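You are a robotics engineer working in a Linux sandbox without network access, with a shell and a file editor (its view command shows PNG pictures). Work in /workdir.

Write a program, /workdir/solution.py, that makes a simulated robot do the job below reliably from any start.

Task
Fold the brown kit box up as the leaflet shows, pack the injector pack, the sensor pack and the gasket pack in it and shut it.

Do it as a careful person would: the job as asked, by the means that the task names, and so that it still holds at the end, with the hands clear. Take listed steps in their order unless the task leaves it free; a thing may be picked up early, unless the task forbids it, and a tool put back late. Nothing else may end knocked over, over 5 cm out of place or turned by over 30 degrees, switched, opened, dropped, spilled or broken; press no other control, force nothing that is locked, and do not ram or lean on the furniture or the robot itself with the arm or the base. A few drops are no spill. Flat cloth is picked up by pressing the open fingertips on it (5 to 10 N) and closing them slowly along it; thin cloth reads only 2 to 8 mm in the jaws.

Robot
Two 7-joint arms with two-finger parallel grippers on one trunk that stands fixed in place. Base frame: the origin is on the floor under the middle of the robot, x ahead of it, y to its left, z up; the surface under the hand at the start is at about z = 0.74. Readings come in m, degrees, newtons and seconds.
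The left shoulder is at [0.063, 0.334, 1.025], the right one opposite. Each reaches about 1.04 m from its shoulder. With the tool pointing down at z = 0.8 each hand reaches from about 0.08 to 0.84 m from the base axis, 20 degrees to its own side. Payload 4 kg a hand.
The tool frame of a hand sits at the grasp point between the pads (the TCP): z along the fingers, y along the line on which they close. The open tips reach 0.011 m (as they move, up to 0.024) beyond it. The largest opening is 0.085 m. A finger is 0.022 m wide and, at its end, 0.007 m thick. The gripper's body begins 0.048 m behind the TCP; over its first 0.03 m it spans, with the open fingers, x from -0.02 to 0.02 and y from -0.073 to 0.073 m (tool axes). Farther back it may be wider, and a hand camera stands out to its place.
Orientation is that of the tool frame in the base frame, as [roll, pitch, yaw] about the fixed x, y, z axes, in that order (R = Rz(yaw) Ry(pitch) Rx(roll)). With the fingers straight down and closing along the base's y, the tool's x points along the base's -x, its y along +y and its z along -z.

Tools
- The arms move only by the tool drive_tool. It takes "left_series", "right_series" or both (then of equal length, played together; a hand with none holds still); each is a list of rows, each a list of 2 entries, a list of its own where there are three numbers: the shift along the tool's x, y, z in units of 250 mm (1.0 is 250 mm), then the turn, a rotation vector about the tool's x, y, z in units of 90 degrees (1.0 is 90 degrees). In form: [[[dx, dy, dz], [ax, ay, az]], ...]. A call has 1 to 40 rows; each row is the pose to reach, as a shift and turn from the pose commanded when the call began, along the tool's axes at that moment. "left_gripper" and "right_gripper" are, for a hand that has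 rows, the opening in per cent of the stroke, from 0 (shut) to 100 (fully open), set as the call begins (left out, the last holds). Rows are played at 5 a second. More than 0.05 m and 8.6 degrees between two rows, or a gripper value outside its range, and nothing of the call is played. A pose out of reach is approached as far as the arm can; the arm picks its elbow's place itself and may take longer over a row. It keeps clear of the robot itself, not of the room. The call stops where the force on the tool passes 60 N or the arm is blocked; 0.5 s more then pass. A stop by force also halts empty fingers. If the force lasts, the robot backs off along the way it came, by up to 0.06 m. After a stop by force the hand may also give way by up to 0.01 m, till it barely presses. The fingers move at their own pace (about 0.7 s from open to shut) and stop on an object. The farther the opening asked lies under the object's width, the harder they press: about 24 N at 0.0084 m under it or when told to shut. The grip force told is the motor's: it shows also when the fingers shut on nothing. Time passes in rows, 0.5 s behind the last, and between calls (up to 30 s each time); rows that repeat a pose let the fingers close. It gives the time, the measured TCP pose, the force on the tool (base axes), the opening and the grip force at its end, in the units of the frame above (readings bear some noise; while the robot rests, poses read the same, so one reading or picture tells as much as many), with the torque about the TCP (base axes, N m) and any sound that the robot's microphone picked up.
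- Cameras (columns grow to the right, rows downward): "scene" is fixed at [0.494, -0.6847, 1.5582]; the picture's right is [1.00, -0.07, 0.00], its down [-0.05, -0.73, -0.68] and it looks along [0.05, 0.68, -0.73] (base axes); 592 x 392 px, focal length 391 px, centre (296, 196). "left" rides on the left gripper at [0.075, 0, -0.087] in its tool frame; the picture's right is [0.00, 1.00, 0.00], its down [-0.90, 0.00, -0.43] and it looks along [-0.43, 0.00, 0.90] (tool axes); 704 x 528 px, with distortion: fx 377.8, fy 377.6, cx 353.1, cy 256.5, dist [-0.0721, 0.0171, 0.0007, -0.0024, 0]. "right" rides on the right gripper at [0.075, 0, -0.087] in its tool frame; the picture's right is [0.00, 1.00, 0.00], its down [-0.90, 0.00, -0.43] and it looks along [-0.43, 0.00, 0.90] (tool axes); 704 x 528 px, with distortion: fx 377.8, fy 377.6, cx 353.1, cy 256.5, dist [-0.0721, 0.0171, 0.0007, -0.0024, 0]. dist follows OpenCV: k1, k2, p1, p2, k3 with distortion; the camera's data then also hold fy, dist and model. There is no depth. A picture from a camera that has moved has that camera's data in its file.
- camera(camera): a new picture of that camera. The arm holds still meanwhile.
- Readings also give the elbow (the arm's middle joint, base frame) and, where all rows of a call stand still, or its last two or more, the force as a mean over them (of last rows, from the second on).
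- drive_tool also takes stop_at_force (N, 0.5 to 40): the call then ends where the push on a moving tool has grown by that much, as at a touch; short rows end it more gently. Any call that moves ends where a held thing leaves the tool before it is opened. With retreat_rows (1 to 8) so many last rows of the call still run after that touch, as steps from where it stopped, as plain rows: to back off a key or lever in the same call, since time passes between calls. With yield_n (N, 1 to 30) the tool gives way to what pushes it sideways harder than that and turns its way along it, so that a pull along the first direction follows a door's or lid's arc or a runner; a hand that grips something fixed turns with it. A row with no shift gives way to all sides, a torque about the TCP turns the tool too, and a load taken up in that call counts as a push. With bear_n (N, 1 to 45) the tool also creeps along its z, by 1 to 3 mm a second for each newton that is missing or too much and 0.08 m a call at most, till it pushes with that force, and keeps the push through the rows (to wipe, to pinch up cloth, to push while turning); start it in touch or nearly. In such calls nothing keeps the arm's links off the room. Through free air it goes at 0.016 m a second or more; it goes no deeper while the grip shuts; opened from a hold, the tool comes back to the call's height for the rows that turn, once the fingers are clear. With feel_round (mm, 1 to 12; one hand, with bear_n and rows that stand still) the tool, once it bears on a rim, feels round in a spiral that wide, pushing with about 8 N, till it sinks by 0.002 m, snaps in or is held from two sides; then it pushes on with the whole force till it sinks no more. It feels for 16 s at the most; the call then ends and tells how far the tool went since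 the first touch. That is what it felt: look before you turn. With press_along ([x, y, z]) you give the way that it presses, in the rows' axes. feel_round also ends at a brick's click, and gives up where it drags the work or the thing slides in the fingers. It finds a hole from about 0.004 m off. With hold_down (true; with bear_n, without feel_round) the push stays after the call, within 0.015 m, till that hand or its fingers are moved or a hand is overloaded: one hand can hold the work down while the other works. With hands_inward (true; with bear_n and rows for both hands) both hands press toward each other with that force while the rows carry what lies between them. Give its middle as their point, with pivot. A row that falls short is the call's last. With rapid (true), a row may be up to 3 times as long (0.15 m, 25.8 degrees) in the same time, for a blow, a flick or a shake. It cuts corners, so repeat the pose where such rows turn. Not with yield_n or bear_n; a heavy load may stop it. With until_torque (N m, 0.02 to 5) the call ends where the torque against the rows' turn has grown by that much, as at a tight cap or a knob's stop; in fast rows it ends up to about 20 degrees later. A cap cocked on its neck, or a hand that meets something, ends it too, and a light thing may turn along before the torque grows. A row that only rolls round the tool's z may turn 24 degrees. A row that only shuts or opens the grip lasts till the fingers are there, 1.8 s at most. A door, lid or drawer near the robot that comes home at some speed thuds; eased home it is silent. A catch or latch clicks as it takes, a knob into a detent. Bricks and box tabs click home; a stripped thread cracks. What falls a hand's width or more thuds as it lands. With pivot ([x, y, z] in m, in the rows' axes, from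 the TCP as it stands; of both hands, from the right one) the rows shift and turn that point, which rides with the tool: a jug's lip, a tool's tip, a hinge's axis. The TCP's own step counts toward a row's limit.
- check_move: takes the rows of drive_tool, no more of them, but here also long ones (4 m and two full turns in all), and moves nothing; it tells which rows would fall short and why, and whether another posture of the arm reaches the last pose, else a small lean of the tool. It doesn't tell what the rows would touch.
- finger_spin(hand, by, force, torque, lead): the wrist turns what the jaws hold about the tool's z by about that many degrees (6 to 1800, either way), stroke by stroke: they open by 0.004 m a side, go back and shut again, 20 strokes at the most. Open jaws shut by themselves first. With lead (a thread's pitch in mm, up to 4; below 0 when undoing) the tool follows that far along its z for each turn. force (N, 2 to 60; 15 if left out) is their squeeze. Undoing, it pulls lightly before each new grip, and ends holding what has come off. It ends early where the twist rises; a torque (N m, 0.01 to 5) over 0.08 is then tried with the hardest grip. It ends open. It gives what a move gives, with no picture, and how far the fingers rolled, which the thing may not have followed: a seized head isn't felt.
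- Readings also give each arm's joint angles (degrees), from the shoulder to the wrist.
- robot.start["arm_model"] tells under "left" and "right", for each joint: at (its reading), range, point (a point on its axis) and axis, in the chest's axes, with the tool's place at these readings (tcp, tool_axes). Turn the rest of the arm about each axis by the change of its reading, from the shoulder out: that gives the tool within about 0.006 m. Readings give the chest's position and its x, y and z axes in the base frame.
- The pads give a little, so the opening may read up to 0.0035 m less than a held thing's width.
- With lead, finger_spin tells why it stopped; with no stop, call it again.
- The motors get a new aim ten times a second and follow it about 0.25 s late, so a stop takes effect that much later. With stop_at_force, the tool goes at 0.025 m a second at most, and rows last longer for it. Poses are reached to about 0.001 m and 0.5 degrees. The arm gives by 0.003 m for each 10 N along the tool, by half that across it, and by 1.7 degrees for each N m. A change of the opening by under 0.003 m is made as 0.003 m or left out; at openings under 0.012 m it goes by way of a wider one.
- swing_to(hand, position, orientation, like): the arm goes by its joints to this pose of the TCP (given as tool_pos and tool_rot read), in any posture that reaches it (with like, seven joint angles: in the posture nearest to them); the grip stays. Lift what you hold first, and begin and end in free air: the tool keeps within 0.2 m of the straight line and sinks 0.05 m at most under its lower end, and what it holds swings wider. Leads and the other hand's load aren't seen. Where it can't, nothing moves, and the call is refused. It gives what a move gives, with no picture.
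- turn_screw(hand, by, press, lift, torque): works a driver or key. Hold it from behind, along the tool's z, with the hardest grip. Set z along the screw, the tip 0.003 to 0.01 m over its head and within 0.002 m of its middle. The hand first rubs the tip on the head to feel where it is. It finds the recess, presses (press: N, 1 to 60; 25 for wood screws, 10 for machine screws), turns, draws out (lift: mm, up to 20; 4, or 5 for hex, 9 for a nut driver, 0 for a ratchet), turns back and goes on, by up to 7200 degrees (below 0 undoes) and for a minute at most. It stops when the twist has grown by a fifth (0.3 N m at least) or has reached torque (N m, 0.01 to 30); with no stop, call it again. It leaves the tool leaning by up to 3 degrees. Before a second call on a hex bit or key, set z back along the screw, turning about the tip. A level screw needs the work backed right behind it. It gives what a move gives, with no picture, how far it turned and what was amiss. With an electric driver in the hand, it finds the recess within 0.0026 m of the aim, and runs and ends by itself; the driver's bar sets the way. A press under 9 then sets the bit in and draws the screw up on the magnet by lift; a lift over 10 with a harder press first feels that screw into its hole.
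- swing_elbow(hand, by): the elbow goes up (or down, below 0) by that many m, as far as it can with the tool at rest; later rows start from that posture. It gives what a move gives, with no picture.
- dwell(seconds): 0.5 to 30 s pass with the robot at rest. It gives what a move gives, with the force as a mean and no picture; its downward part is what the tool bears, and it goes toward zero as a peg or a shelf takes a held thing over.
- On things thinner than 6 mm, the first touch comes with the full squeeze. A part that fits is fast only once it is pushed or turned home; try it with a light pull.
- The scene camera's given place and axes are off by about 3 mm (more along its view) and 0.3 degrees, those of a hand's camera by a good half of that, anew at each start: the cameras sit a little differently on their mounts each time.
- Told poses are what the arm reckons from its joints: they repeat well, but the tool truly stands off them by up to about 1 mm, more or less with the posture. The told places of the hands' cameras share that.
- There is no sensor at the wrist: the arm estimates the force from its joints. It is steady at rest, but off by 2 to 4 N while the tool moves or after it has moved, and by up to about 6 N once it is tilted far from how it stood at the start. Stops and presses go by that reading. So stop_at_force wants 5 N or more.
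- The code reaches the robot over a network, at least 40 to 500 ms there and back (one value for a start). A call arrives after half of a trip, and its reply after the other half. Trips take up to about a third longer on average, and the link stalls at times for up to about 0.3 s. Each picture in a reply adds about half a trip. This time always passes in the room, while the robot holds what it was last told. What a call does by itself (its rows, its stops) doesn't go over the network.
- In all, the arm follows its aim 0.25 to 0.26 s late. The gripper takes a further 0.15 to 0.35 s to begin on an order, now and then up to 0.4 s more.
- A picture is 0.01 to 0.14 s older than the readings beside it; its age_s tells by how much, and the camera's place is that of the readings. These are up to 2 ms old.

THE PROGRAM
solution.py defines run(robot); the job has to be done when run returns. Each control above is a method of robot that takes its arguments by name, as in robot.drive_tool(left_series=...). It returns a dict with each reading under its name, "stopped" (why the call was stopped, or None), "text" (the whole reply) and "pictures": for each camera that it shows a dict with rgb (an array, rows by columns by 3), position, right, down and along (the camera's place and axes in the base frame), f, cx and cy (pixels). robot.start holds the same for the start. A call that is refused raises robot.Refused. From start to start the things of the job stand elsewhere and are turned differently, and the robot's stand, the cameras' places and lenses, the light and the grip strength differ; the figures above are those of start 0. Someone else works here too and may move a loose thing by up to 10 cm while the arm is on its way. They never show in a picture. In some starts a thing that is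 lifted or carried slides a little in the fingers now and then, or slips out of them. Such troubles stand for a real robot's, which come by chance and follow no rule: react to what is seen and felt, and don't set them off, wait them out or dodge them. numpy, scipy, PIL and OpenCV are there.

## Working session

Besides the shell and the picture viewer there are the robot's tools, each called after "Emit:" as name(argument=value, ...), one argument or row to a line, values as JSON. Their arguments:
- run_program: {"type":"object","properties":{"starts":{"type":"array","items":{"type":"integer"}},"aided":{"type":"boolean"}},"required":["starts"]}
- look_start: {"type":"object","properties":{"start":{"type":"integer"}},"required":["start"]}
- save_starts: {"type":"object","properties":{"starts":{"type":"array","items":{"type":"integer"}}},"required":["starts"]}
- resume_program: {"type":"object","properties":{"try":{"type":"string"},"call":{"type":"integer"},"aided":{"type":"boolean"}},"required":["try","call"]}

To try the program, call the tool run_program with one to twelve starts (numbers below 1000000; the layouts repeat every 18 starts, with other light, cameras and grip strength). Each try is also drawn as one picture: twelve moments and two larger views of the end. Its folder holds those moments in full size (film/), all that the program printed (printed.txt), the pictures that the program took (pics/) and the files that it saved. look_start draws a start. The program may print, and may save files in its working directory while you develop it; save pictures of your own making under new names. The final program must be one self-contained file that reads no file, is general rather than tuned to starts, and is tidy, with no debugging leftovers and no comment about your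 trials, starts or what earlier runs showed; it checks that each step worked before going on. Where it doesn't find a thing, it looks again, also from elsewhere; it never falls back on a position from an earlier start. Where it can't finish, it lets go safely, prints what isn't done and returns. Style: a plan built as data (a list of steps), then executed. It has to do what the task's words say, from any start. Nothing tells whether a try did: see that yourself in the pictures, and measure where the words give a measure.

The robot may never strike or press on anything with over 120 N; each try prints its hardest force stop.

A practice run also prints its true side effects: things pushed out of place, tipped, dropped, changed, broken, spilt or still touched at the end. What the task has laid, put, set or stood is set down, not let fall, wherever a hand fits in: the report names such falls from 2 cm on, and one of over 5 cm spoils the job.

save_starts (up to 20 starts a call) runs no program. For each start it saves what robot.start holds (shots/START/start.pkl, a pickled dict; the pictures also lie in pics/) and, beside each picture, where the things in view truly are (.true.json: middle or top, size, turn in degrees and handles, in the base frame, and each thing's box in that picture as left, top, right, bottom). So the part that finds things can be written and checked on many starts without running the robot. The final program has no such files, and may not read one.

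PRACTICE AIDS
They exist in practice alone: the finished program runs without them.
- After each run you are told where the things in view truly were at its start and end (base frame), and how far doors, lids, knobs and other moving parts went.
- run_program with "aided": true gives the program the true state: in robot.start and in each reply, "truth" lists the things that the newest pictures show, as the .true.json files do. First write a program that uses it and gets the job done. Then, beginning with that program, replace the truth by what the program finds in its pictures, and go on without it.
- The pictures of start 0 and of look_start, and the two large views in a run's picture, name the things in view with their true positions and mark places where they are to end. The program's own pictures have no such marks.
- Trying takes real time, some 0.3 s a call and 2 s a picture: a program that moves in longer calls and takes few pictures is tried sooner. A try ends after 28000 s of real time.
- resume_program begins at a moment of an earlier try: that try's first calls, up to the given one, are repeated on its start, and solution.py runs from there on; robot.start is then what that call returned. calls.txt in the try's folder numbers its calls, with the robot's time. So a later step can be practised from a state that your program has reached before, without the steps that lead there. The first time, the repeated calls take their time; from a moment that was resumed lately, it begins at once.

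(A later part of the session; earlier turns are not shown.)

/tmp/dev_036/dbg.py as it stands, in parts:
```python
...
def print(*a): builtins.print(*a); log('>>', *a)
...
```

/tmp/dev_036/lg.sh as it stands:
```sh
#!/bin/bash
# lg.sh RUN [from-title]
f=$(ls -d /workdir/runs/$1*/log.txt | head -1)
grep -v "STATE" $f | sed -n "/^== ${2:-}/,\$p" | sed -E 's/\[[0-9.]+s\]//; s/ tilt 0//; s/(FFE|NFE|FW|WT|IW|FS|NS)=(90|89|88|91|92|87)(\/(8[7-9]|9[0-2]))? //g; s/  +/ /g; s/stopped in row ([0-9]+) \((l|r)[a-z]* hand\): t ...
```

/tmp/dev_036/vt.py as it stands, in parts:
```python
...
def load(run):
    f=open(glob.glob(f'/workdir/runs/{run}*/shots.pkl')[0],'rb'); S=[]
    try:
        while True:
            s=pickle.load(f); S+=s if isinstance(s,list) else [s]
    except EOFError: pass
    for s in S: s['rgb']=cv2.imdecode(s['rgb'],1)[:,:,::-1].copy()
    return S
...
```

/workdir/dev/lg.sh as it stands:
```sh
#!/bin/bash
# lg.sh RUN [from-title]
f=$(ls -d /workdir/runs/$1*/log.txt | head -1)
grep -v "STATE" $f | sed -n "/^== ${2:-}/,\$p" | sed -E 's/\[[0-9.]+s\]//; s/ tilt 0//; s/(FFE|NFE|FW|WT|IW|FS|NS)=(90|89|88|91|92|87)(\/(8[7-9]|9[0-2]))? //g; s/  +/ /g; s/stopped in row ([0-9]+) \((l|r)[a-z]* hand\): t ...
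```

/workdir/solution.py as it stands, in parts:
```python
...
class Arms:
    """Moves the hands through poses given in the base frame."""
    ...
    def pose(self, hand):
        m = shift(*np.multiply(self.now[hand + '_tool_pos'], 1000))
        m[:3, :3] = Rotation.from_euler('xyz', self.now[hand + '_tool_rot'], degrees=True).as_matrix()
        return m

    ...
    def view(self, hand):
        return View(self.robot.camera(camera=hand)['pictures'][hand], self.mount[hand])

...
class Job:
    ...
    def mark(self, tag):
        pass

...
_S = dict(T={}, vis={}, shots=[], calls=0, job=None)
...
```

```bash
cd /workdir; ls runs/038_start20/film runs/038_start25/film runs/038_start30/film | tr '\n' ' '; sed -n '/== crease the near wing/,$p' runs/038_start20/joints.txt | head -8;  dev/lg.sh 038_start25 "crease the near wing" | head -8;  dev/lg.sh 038_start30 "crease the near wing" | head -8; grep -n "" runs/038_start20/calls.txt | sed -n '250,256p'
```

```text
runs/038_start20/film: 00_0s.png 01_32s.png 02_59s.png 03_84s.png 04_112s.png 05_148s.png 06_200s.png 07_260s.png 08_323s.png 09_411s.png 10_509s.png 11_604s.png  runs/038_start25/film: 00_0s.png 01_24s.png 02_45s.png 03_73s.png 04_91s.png 05_111s.png 06_133s.png 07_160s.png 08_197s.png 09_256s.png 10_300s.png 11_357s.png  runs/038_start30/film: 00_0s.png 01_27s.png 02_53s.png 03_72s.png 04_95s.png 05_118s.png 06_149s.png 07_182s.png 08_217s.png 09_257s.png 10_322s.png 11_365s.png == crease the near wing
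251 drive [  87   49   15  107   28   23 -100] [-15  53 -26 101 -20  37  11]
252 drive [ 55  48  -5  89  18  40 -68] [-15  53 -26 101 -20  37  11]
253 dwell [ 55  48  -5  89  17  40 -68] [-15  53 -26 101 -20  37  11]
254 drive [ 71  36   3  98  24  43 -83] [-16  42 -26 100 -20  48   6]
255 drive [ 15  20   1  83   1  78 -12] [ 30  32 -12  62   6  84 -41]
258 drive [  84   48   10  107   36   25 -106] [-15  53 -25 101 -20  37  11]
259 drive [ 52  49 -10  88  22  42 -71] [-15  53 -25 101 -20  37  11]
== crease the near wing #131 t=263 edge=454.0
 set #132 t=270 FBE=-18 FWG=97 NBE=-18 NFE=-18 box [-1. 1.5] 0.6 l[ 1 0 -2]g0.0 r[-1 -2 7]g0.0
 folded #134 t=278 FBE=-18 FWG=97 NBE=-18 NFE=-18 box [-1. 1.5] 0.6 l[-4 2 11]g0.0 r[ 0 -2 7]g0.0
 fit #138 t=285 0.95 at (123,90,-1.5) err (1.0,-1.5,-0.5) FFE=-17/-18 FBE=-18/-18 NFE=-18/-18 NBE=-20/-18 FWG=97/97 NWG=-4 F=-4 
>> crease the near wing: not yet right: near wing
 set #139 t=292 FBE=-18 FWG=97 NBE=-18 NFE=-18 box [-1. 1.5] 0.5 l[ 1 0 -1]g0.0 r[-1 -3 7]g0.0
 folded #141 t=300 FBE=-18 FWG=97 NBE=-18 NFE=-18 box [-1. 1.5] 0.5 l[-6 6 16]g0.0 r[ 0 -3 7]g0.0
 fit #145 t=307 0.94 at (123,90,-1.5) err (1.0,-1.5,-0.5) FFE=-17/-18 FBE=-18/-18 NFE=-18/-18 NBE=-20/-18 FWG=97/97 F=-4 
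== crease the near wing #108 t=257 edge=402.0
 set #109 t=265 FBE=-16 FWG=95 NBE=-23 NFE=-23 box [ 0.1 -0.2] 0.1 l[1 2 2]g0.0 r[-2 -1 8]g0.0
 folded #111 t=274 FBE=-16 FWG=94 NBE=-23 NFE=-23 box [ 0.1 -0.2] 0.1 l[-6 5 15]g0.0 r[-1 -1 8]g0.0
 fit #115 t=282 0.94 at (121,100,-1.1) err (-0.1,0.2,-0.1) FFE=-15/-16 FBE=-15/-16 NFE=-24/-23 NBE=-24/-23 FWG=94/94 F=-3 
>> crease the near wing: not yet right: near wing
 set #116 t=289 FBE=-16 FWG=94 NBE=-23 NFE=-23 box [ 0.1 -0.2] 0.1 l[2 2 2]g0.0 r[-2 -1 8]g0.0
 folded #118 t=298 FBE=-16 FWG=94 NBE=-23 NFE=-23 box [ 0.1 -0.2] 0.1 l[-8 5 21]g0.0 r[-1 0 7]g0.0
 fit #122 t=305 0.93 at (121,100,-1.1) err (-0.1,-0.1,-0.1) FFE=-16/-16 FBE=-16/-16 NFE=-23/-23 NBE=-24/-23 FWG=94/94 F=-3 
250:250 498.0 s camera
251:251 504.2 s drive_tool
252:252 509.2 s drive_tool
253:253 512.9 s dwell
254:254 516.4 s drive_tool
255:255 520.6 s drive_tool
256:256 520.8 s camera
```

```bash
cd /workdir; python3 -c "
import cv2,numpy as np
a=cv2.imread('runs/038_start20/film/10_509s.png'); b=cv2.imread('runs/038_start25/film/10_300s.png'); print(a.shape)
cv2.imwrite('/tmp/a.png',np.hstack([a,b]))"
```

```text
(400, 640, 3)
```

View /tmp/a.png

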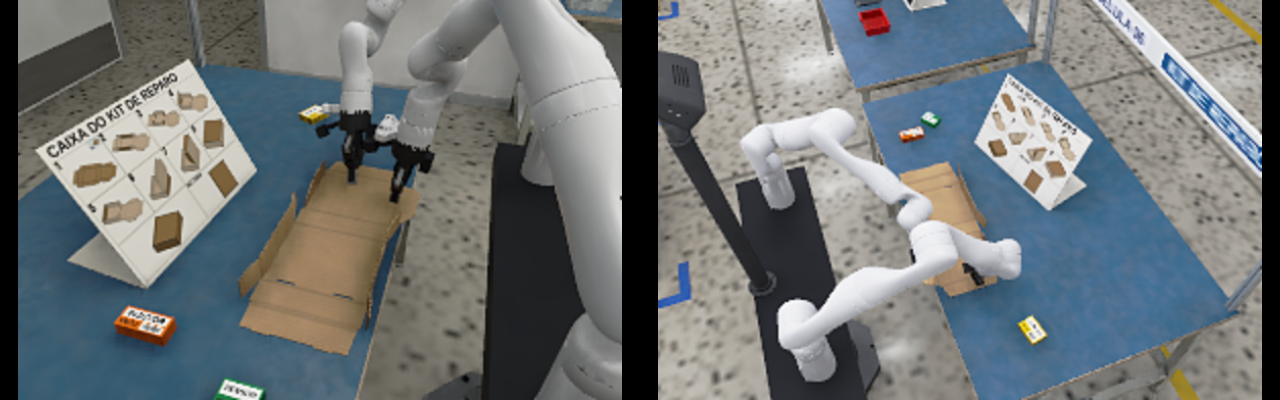

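```bash
cd /workdir; python3 dev/mk.py "resume=038_start25:crease the near wing" "last=crease the near wing"; cat >> solution.py <<'E'
_mv = Arms.move
def mv(s, ways, gaps=None, **k):
    if list(ways) == ['left'] and len(ways['left']) > 15:
        for i, p in enumerate(ways['left'][:7]):
            _mv(s, {'left': [p]}); _S['job'].mark(f'row{i} {(np.linalg.inv(_S["job"].box) @ s.pose("left"))[:3, 3]} {(np.linalg.inv(_S["job"].box) @ p)[:3, 3]}'); s.view('left'); _S['job'].mark('')
        raise SystemExit
    _mv(s, ways, gaps, **k)
Arms.move = mv
E
```

```text
resume 038_start25 call 129
1179 lines
```

Emit:
resume_program(
  try="038_start25",
  call=129,
  aided=true,
)

```text
start 25: the program ran to its end; ended at 275 s after 15 calls; force stops 0; side effects: kit box lid is still touched; kit box right dust is still touched; picture: runs/039_start25/film.png
truly, at the start (base frame, m): brown kit box middle [0.652, 0.139, 0.741], turned 155.0 degrees; injector pack middle [0.673, 0.398, 0.753], turned 2.0 degrees; brown kit box inside top [0.651, 0.137, 0.743], turned 155.0 degrees; sensor pack middle [0.688, 0.514, 0.753], turned 125.0 degrees; gasket pack middle [0.678, -0.451, 0.75], turned -79.0 degrees; brown kit box lid flap middle [0.515, -0.156, 0.741], turned to 0.0 degrees (shut 90.0, open 0.0); brown kit box lid middle [0.559, -0.062, 0.741], turned to 0.0 degrees (shut 90.0, open 0.0); brown kit box left lid wing middle [0.664, -0.114, 0.741], turned to 0.0 degrees (shut 90.0, open 0.0); brown kit box right lid wing middle [0.451, -0.016, 0.741], turned to 0.0 degrees (shut 90.0, open 0.0); brown kit box right front ear middle [0.583, 0.295, 0.741], turned to -0.0 degrees (shut 90.0, open 0.0); brown kit box back wall middle [0.604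, 0.036, 0.741], turned to -0.0 degrees (shut 90.0, open 0.0); brown kit box left back ear middle [0.721, -0.017, 0.741], turned to 0.0 degrees (shut 90.0, open 0.0); brown kit box right back ear middle [0.488, 0.091, 0.741], turned to 0.0 degrees (shut 90.0, open 0.0); brown kit box right side middle [0.535, 0.193, 0.741], turned to 0.0 degrees (shut 90.0, open 0.0); brown kit box inner wall middle [0.724, 0.296, 0.741], turned to -0.0 degrees (shut 90.0, open 0.0); brown kit box wall top middle [0.712, 0.269, 0.741], turned to -0.0 degrees (shut 90.0, open 0.0)
truly, at the end (base frame, m): brown kit box middle [0.583, 0.092, 0.742], turned 178.0 degrees; injector pack middle [0.59, 0.46, 0.753], turned 0.0 degrees; brown kit box inside top [0.583, 0.091, 0.743], turned 178.0 degrees; sensor pack middle [0.688, 0.514, 0.753], turned 125.0 degrees; gasket pack middle [0.678, -0.451, 0.75], turned -79.0 degrees; brown kit box right lid wing middle [0.459, -0.128, 0.751], turned to 26.3 degrees (shut 90.0, open 0.0); brown kit box lid flap middle [0.57, -0.232, 0.742], turned to 0.0 degrees (shut 90.0, open 0.0); brown kit box lid middle [0.574, -0.129, 0.742], turned to -0.0 degrees (shut 90.0, open 0.0); brown kit box left lid wing middle [0.669, -0.136, 0.762], turned to 96.9 degrees (shut 90.0, open 0.0); brown kit box right back ear middle [0.467, -0.014, 0.768], turned to -17.9 degrees (shut 90.0, open 0.0); brown kit box back wall middle [0.578, -0.021, 0.742], turned to 0.0 degrees (shut 90.0, open 0.0); brown kit box left back ear middle [0.69, -0.023, 0.767], turned to -17.9 degrees (shut 90.0, open 0.0); brown kit box right side middle [0.48, 0.096, 0.768], turned to 87.6 degrees (shut 90.0, open 0.0); brown kit box left side middle [0.686, 0.088, 0.768],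 turned to 87.0 degrees (shut 90.0, open 0.0); brown kit box right front ear middle [0.476, 0.208, 0.768], turned to -18.0 degrees (shut 90.0, open 0.0); brown kit box front wall middle [0.587, 0.206, 0.742], turned to 0.0 degrees (shut 90.0, open 0.0)
truly, parts that move: brown kit box lid flap turns from 90 (shut) to 0 (open) degrees: 0 at the start, 0 to 0 on the way, 0 at the end; brown kit box lid turns from 90 (shut) to 0 (open) degrees: 0 at the start, 0 to 0.1 on the way, -0 at the end; brown kit box left lid wing turns from 90 (shut) to 0 (open) degrees: 0 at the start, 0 to 163.7 on the way, 96.9 at the end; brown kit box right lid wing turns from 90 (shut) to 0 (open) degrees: 0 at the start, 0 to 26.3 on the way, 26.3 at the end; brown kit box right front ear turns from 90 (shut) to 0 (open) degrees: -0 at the start, -42.5 to -0 on the way, -18 at the end; brown kit box back wall turns from 90 (shut) to 0 (open) degrees: -0 at the start, -0.1 to -0 on the way, 0 at the end; brown kit box left back ear turns from 90 (shut) to 0 (open) degrees: 0 at the start, -43.7 to 0 on the way, -17.9 at the end; brown kit box right back ear turns from 90 (shut) to 0 (open) degrees: 0 at the start, -42.5 to 0 on the way, -17.9 at the end
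```

```bash
cd /workdir; dev/lg.sh 039_start25 | cut -c1-170; cat > /tmp/a.py <<'E'
exec(open('/workdir/dev/vt.py').read())
S=load('039_start25')
cv2.imwrite('/tmp/a.png',np.hstack([S[i]['rgb'][150:528,180:530,::-1] for i in (1,2,4,6)]))
E
python3 /tmp/a.py
```

```text
== crease the near wing #129 t=263 edge=454.0
 set #130 t=268 FBE=-18 FWG=97 NBE=-18 NFE=-18 box [-1. 1.5] -0.4 l[ 0 0 -1]g0.0 r[-1 -2 12]g0.0
 row0 [-163.7 -218.9 2. ] [-163. -220. 2.] #131 t=269 FBE=-18 FWG=97 NBE=-18 NFE=-18 box [-1. 1.5] -0.4 l[ 0 -1 -1]g0.0 r[-1 -3 12]g0.0
 #132 t=269 FBE=-18 FWG=97 NBE=-18 NFE=-18 box [-1. 1.5] -0.4 l[ 0 -1 -1]g0.0 r[-1 -3 12]g0.0
 row1 [-155.7 -218.7 1.3] [-155. -220. 2.] #133 t=270 FBE=-18 FWG=97 NBE=-18 NFE=-18 box [-1. 1.5] -0.4 l[0 0 0]g0.0 r[-1 -2 12]g0.0
 #134 t=270 FBE=-18 FWG=97 NBE=-18 NFE=-18 box [-1. 1.5] -0.4 l[0 0 0]g0.0 r[-1 -2 12]g0.0
 row2 [-154.2 -218.4 1.3] [-152.5 -220. 2. ] #135 t=271 FBE=-18 FWG=97 NBE=-18 NFE=-18 box [-1. 1.5] -0.4 l[-2 1 0]g0.0 r[-1 -2 12]g0.0
 #136 t=271 FBE=-18 FWG=97 NBE=-18 NFE=-18 box [-1. 1.5] -0.4 l[-2 1 0]g0.0 r[-1 -2 12]g0.0
 row3 [-153.9 -218.2 7.4] [-152.1 -220. 9.2] #137 t=272 FBE=-18 FWG=97 NBE=-18 NFE=-18 NWG=6 box [-0. 1.5] -0.4 l[-1 0 -4]g0.0 r[ 0 -2 12]g0.0
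 #138 t=272 FBE=-18 FWG=97 NBE=-18 NFE=-18 NWG=6 box [-0. 1.5] -0.4 l[-1 0 -4]g0.0 r[ 0 -2 12]g0.0
 row4 [-152.7 -217.4 14. ] [-150.7 -220. 16.2] #139 t=273 FBE=-18 FWG=97 NBE=-18 NFE=-18 NWG=11 box [3. 1.6] -0.4 l[-2 0 -5]g0.0 r[ 2 -2 10]g0.0
 #140 t=273 FBE=-18 FWG=97 NBE=-18 NFE=-18 NWG=11 box [3. 1.6] -0.4 l[-2 0 -5]g0.0 r[ 2 -2 10]g0.0
 row5 [-150.7 -217.6 20.1] [-148.1 -220. 22.8] #141 t=274 FBE=-18 FWG=97 NBE=-18 NFE=-18 NWG=17 box [4. 1.6] -0.4 l[-4 0 -6]g0.0 r[ 2 -2 11]g0.0
 #142 t=274 FBE=-18 FWG=97 NBE=-18 NFE=-18 NWG=17 box [4. 1.6] -0.4 l[-4 0 -6]g0.0 r[ 2 -2 11]g0.0
 row6 [-148.2 -217.3 26.4] [-145. -220. 29.1] #143 t=275 FBE=-18 FWG=97 NBE=-18 NFE=-18 NWG=26 box [6. 1.7] -0.4 l[-3 0 -4]g0.0 r[ 3 -2 10]g0.0
 #144 t=275 FBE=-18 FWG=97 NBE=-18 NFE=-18 NWG=26 box [6. 1.7] -0.4 l[-3 0 -4]g0.0 r[ 3 -2 10]g0.0
```

View /tmp/a.png

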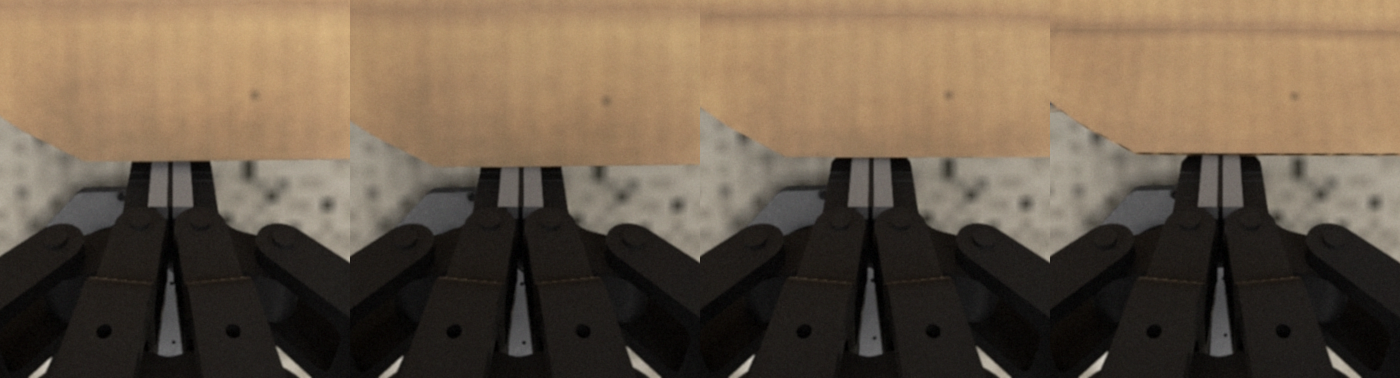

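```bash
cd /workdir; ls; wc -l dev/*.py; cat dev/base.py
```

```text
dev
pics
runs
shots
solution.py
start0
   213 dev/base.py
    93 dev/dbg.py
    42 dev/ev.py
    35 dev/fake.py
    29 dev/geo.py
     8 dev/grid.py
    32 dev/h.py
    88 dev/iksim.py
    31 dev/kin.py
    24 dev/lib0.py
    83 dev/lib1.py
    21 dev/mk.py
   335 dev/old_steps.py
    18 dev/ortho.py
    56 dev/plan.py
    50 dev/real.py
    23 dev/seq.py
   217 dev/sim.py
   573 dev/steps.py
     9 dev/sub.py
   241 dev/vision.py
    32 dev/vt.py
  2253 total
import re
from collections import namedtuple

import cv2
import numpy as np
from scipy.spatial.transform import Rotation

HANDS = ('left', 'right')
SIDE = {'left': 1, 'right': -1}
OTHER = {'left': 'right', 'right': 'left'}
TABLE = 740.0
CARD = 2.6
TIP = 23.6
PAD = 11.0
SHOULDER = np.array([63.0, 334.0, 1025.0])
WRIST = 306.0
REACH = (262.0, 722.0)
POSTURE = [0, 30, 0, 85, 0, 70, 0]
GENTLE = 12


# ---------------------------------------------------------------- frames (mm, degrees)

def sin(a):
    return np.sin(np.radians(a))


def cos(a):
    return np.cos(np.radians(a))


def shift(x=0.0, y=0.0, z=0.0):
    m = np.eye(4)
    m[:3, 3] = x, y, z
    return m


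def turn(axis, angle):
    i, j = {'x': (1, 2), 'y': (2, 0), 'z': (0, 1)}[axis]
    m = np.eye(4)
    m[i, i] = m[j, j] = cos(angle)
    m[j, i] = sin(angle)
    m[i, j] = -m[j, i]
    return m


def flat(x, y, yaw):
    """A frame that lies on the table."""
    return shift(x, y, TABLE) @ turn('z', yaw)


def heading(frame):
    return np.degrees(np.arctan2(frame[1, 0], frame[0, 0]))


def tip_depth(gap):
    """How far the fingertips stand beyond the TCP at this opening."""
    return np.sqrt(57.5 ** 2 - (gap / 2 - 5.6) ** 2) - 33.6


def hand_at(x, y, z, lean=0.0, side=0.0, spin=0.0, gap=0.0, point=(0.0, 0.0)):
    """Tool pose with a point of the fingertips at x, y, z. The wrist leans toward +x by
    lean and toward +y by side; with spin 0 the jaws close along y and the camera is at +x."""
    return (shift(x, y, z) @ turn('y', lean) @ turn('x', -side) @ turn('z', spin) @ turn('x', 180)
            @ shift(-point[0], -point[1], -tip_depth(gap)))


def between(a, b, t):
    m = np.eye(4)
    spin = Rotation.from_matrix(a[:3, :3].T @ b[:3, :3]).as_rotvec()
    m[:3, :3] = a[:3, :3] @ Rotation.from_rotvec(spin * t).as_matrix()
    m[:3, 3] = a[:3, 3] + (b[:3, 3] - a[:3, 3]) * t
    return m


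def apart(a, b):
    """Distance and angle between two poses."""
    return (np.linalg.norm(a[:3, 3] - b[:3, 3]),
            np.degrees(Rotation.from_matrix(a[:3, :3].T @ b[:3, :3]).magnitude()))


def fill(last, poses, step):
    """The poses with enough others between them for the rows of a move."""
    out = []
    for pose in poses:
        distance, angle = apart(last, pose)
        n = int(max(1, np.ceil(distance / step), np.ceil(angle / 8.4)))
        out += [between(last, pose, i / n) for i in range(1, n + 1)]
        last = pose
    return out


def arm_span(hand, pose):
    """From the shoulder to the wrist."""
    return (pose @ [0, 0, -WRIST, 1])[:3] - SHOULDER * [1, SIDE[hand], 1]


def within_reach(hand, pose):
    """The pose, shifted ahead or back as far as the arm needs."""
    span = arm_span(hand, pose)
    ahead = np.sqrt(np.maximum(np.square(REACH) - span[1] ** 2 - span[2] ** 2, 0))
    return shift(np.clip(span[0], *ahead) - span[0]) @ pose


class Failed(Exception):
    pass


# ---------------------------------------------------------------- arms

class Arms:
    """Moves the hands through poses given in the base frame."""

    def __init__(self, robot):
        self.robot = robot
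        self.now = robot.start
        self.aim = {h: self.pose(h) for h in HANDS}
        self.mount = {h: np.zeros(3) for h in HANDS}

    def pose(self, hand):
        m = shift(*np.multiply(self.now[hand + '_tool_pos'], 1000))
        m[:3, :3] = Rotation.from_euler('xyz', self.now[hand + '_tool_rot'], degrees=True).as_matrix()
        return m

    def gap(self, hand):
        return self.now[hand + '_finger_gap'] * 1000

    def move(self, ways, gaps=None, step=48.0, holding=False, **options):
        """Plays ways, a list of poses for each hand that moves, and sets the jaws to gaps as it begins."""
        gaps = gaps or {}
        ways = {h: ways.get(h, [self.aim[h]]) for h in HANDS if h in ways or h in gaps}
        while ways:
            ways = {h: fill(self.aim[h], way, step) for h, way in ways.items()}
            count = max(map(len, ways.values()))
            ways = {h: way + way[-1:] * (count - len(way)) for h, way in ways.items()}
            call = {h + '_gripper': min(100.0, g / 0.85) for h, g in gaps.items()}
            for h, way in ways.items():
                call[h + '_series'] = [[list(m[:3, 3] / 250), list(Rotation.from_matrix(m[:3, :3]).as_rotvec() / (np.pi / 2))]
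                                       for m in np.linalg.inv(self.aim[h]) @ np.array(way[:40])]
            self.now = self.robot.drive_tool(**call, **options)
            self.note()
            gaps, done, stop = {}, min(count, 40), self.now['stopped']
            if 'out of reach' in self.now['text']:
                self.aim = {h: self.pose(h) for h in HANDS}
                raise Failed('a pose was out of reach')
            if stop:
                self.aim = {h: self.pose(h) for h in HANDS}
                if holding or 'held thing' not in stop:
                    raise Failed(stop)
                done = min(count - 1, int(re.search(r'row (\d+)', self.now['text']).group(1)))
            else:
                self.aim.update({h: way[done - 1] for h, way in ways.items()})
            ways = {h: way[done:] for h, way in ways.items() if done < count}

    def tried(self, ways, gaps=None, **options):
        """A move that may end early. Tells whether it went all the way."""
        try:
            self.move(ways, gaps, **options)
        except Failed:
            return False
        return True

    def firm(self, poses, rounds=2):
        """Corrects the hands' aims by what the arms give under load."""
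        for _ in range(rounds):
            lags = {h: p[:3, 3] - self.pose(h)[:3, 3] for h, p in poses.items()}
            if max(map(np.linalg.norm, lags.values())) > 1.2:
                self.move({h: [shift(*lag) @ self.aim[h]] for h, lag in lags.items()})

    def swing(self, hand, pose):
        """Takes the hand to a pose with the elbow up."""
        angles = Rotation.from_matrix(pose[:3, :3]).as_euler('xyz', degrees=True)
        try:
            self.now = self.robot.swing_to(hand=hand, position=list(pose[:3, 3] / 1000), orientation=list(angles), like=POSTURE)
        except self.robot.Refused as refusal:
            raise Failed(str(refusal))
        self.aim = {h: self.pose(h) for h in HANDS}

    def upright(self, hand):
        """Whether the elbow is over the arm and the wrist is not turned over."""
        joints = np.array(self.now[hand + '_joint angles'])
        return joints[5] > -20 and abs(joints[[0, 2, 4]]).max() < 110 and abs(joints[6]) < 170

    def settle(self, hand):
        """The elbow wanders from move to move. This brings it back to the top."""
        joints = self.now[hand + '_joint angles']
        if joints[1] < 0 or abs(joints[2] * sin(joints[1])) > 8:
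            self.swing(hand, self.aim[hand])

    def view(self, hand):
        return View(self.robot.camera(camera=hand)['pictures'][hand], self.mount[hand])

    def note(self):
        pass

    def wait(self, seconds):
        self.now = self.robot.dwell(seconds=seconds)

    def raised(self, hand, height):
        """The hand's pose, lifted so that the TCP is at least this high over the table."""
        return shift(z=max(0.0, TABLE + height - self.aim[hand][2, 3])) @ self.aim[hand]

    def route(self, hand, pose, height):
        """A way up, across and down to a pose. The wrist never spins through the half turn."""
        start = self.raised(hand, height)
        end = shift(z=max(0.0, TABLE + height - pose[2, 3])) @ pose
        way = [end]
        a, b = heading(start), heading(end)
        if abs(a - b) > 150:
            middle = hand_at(0, 0, 0, spin=(a + b) / 2)
            middle[:3, 3] = (start[:3, 3] + end[:3, 3]) / 2
            way.insert(0, middle)
        return [within_reach(hand, p) for p in [start] + fill(start, way, 46)] + [pose]
```

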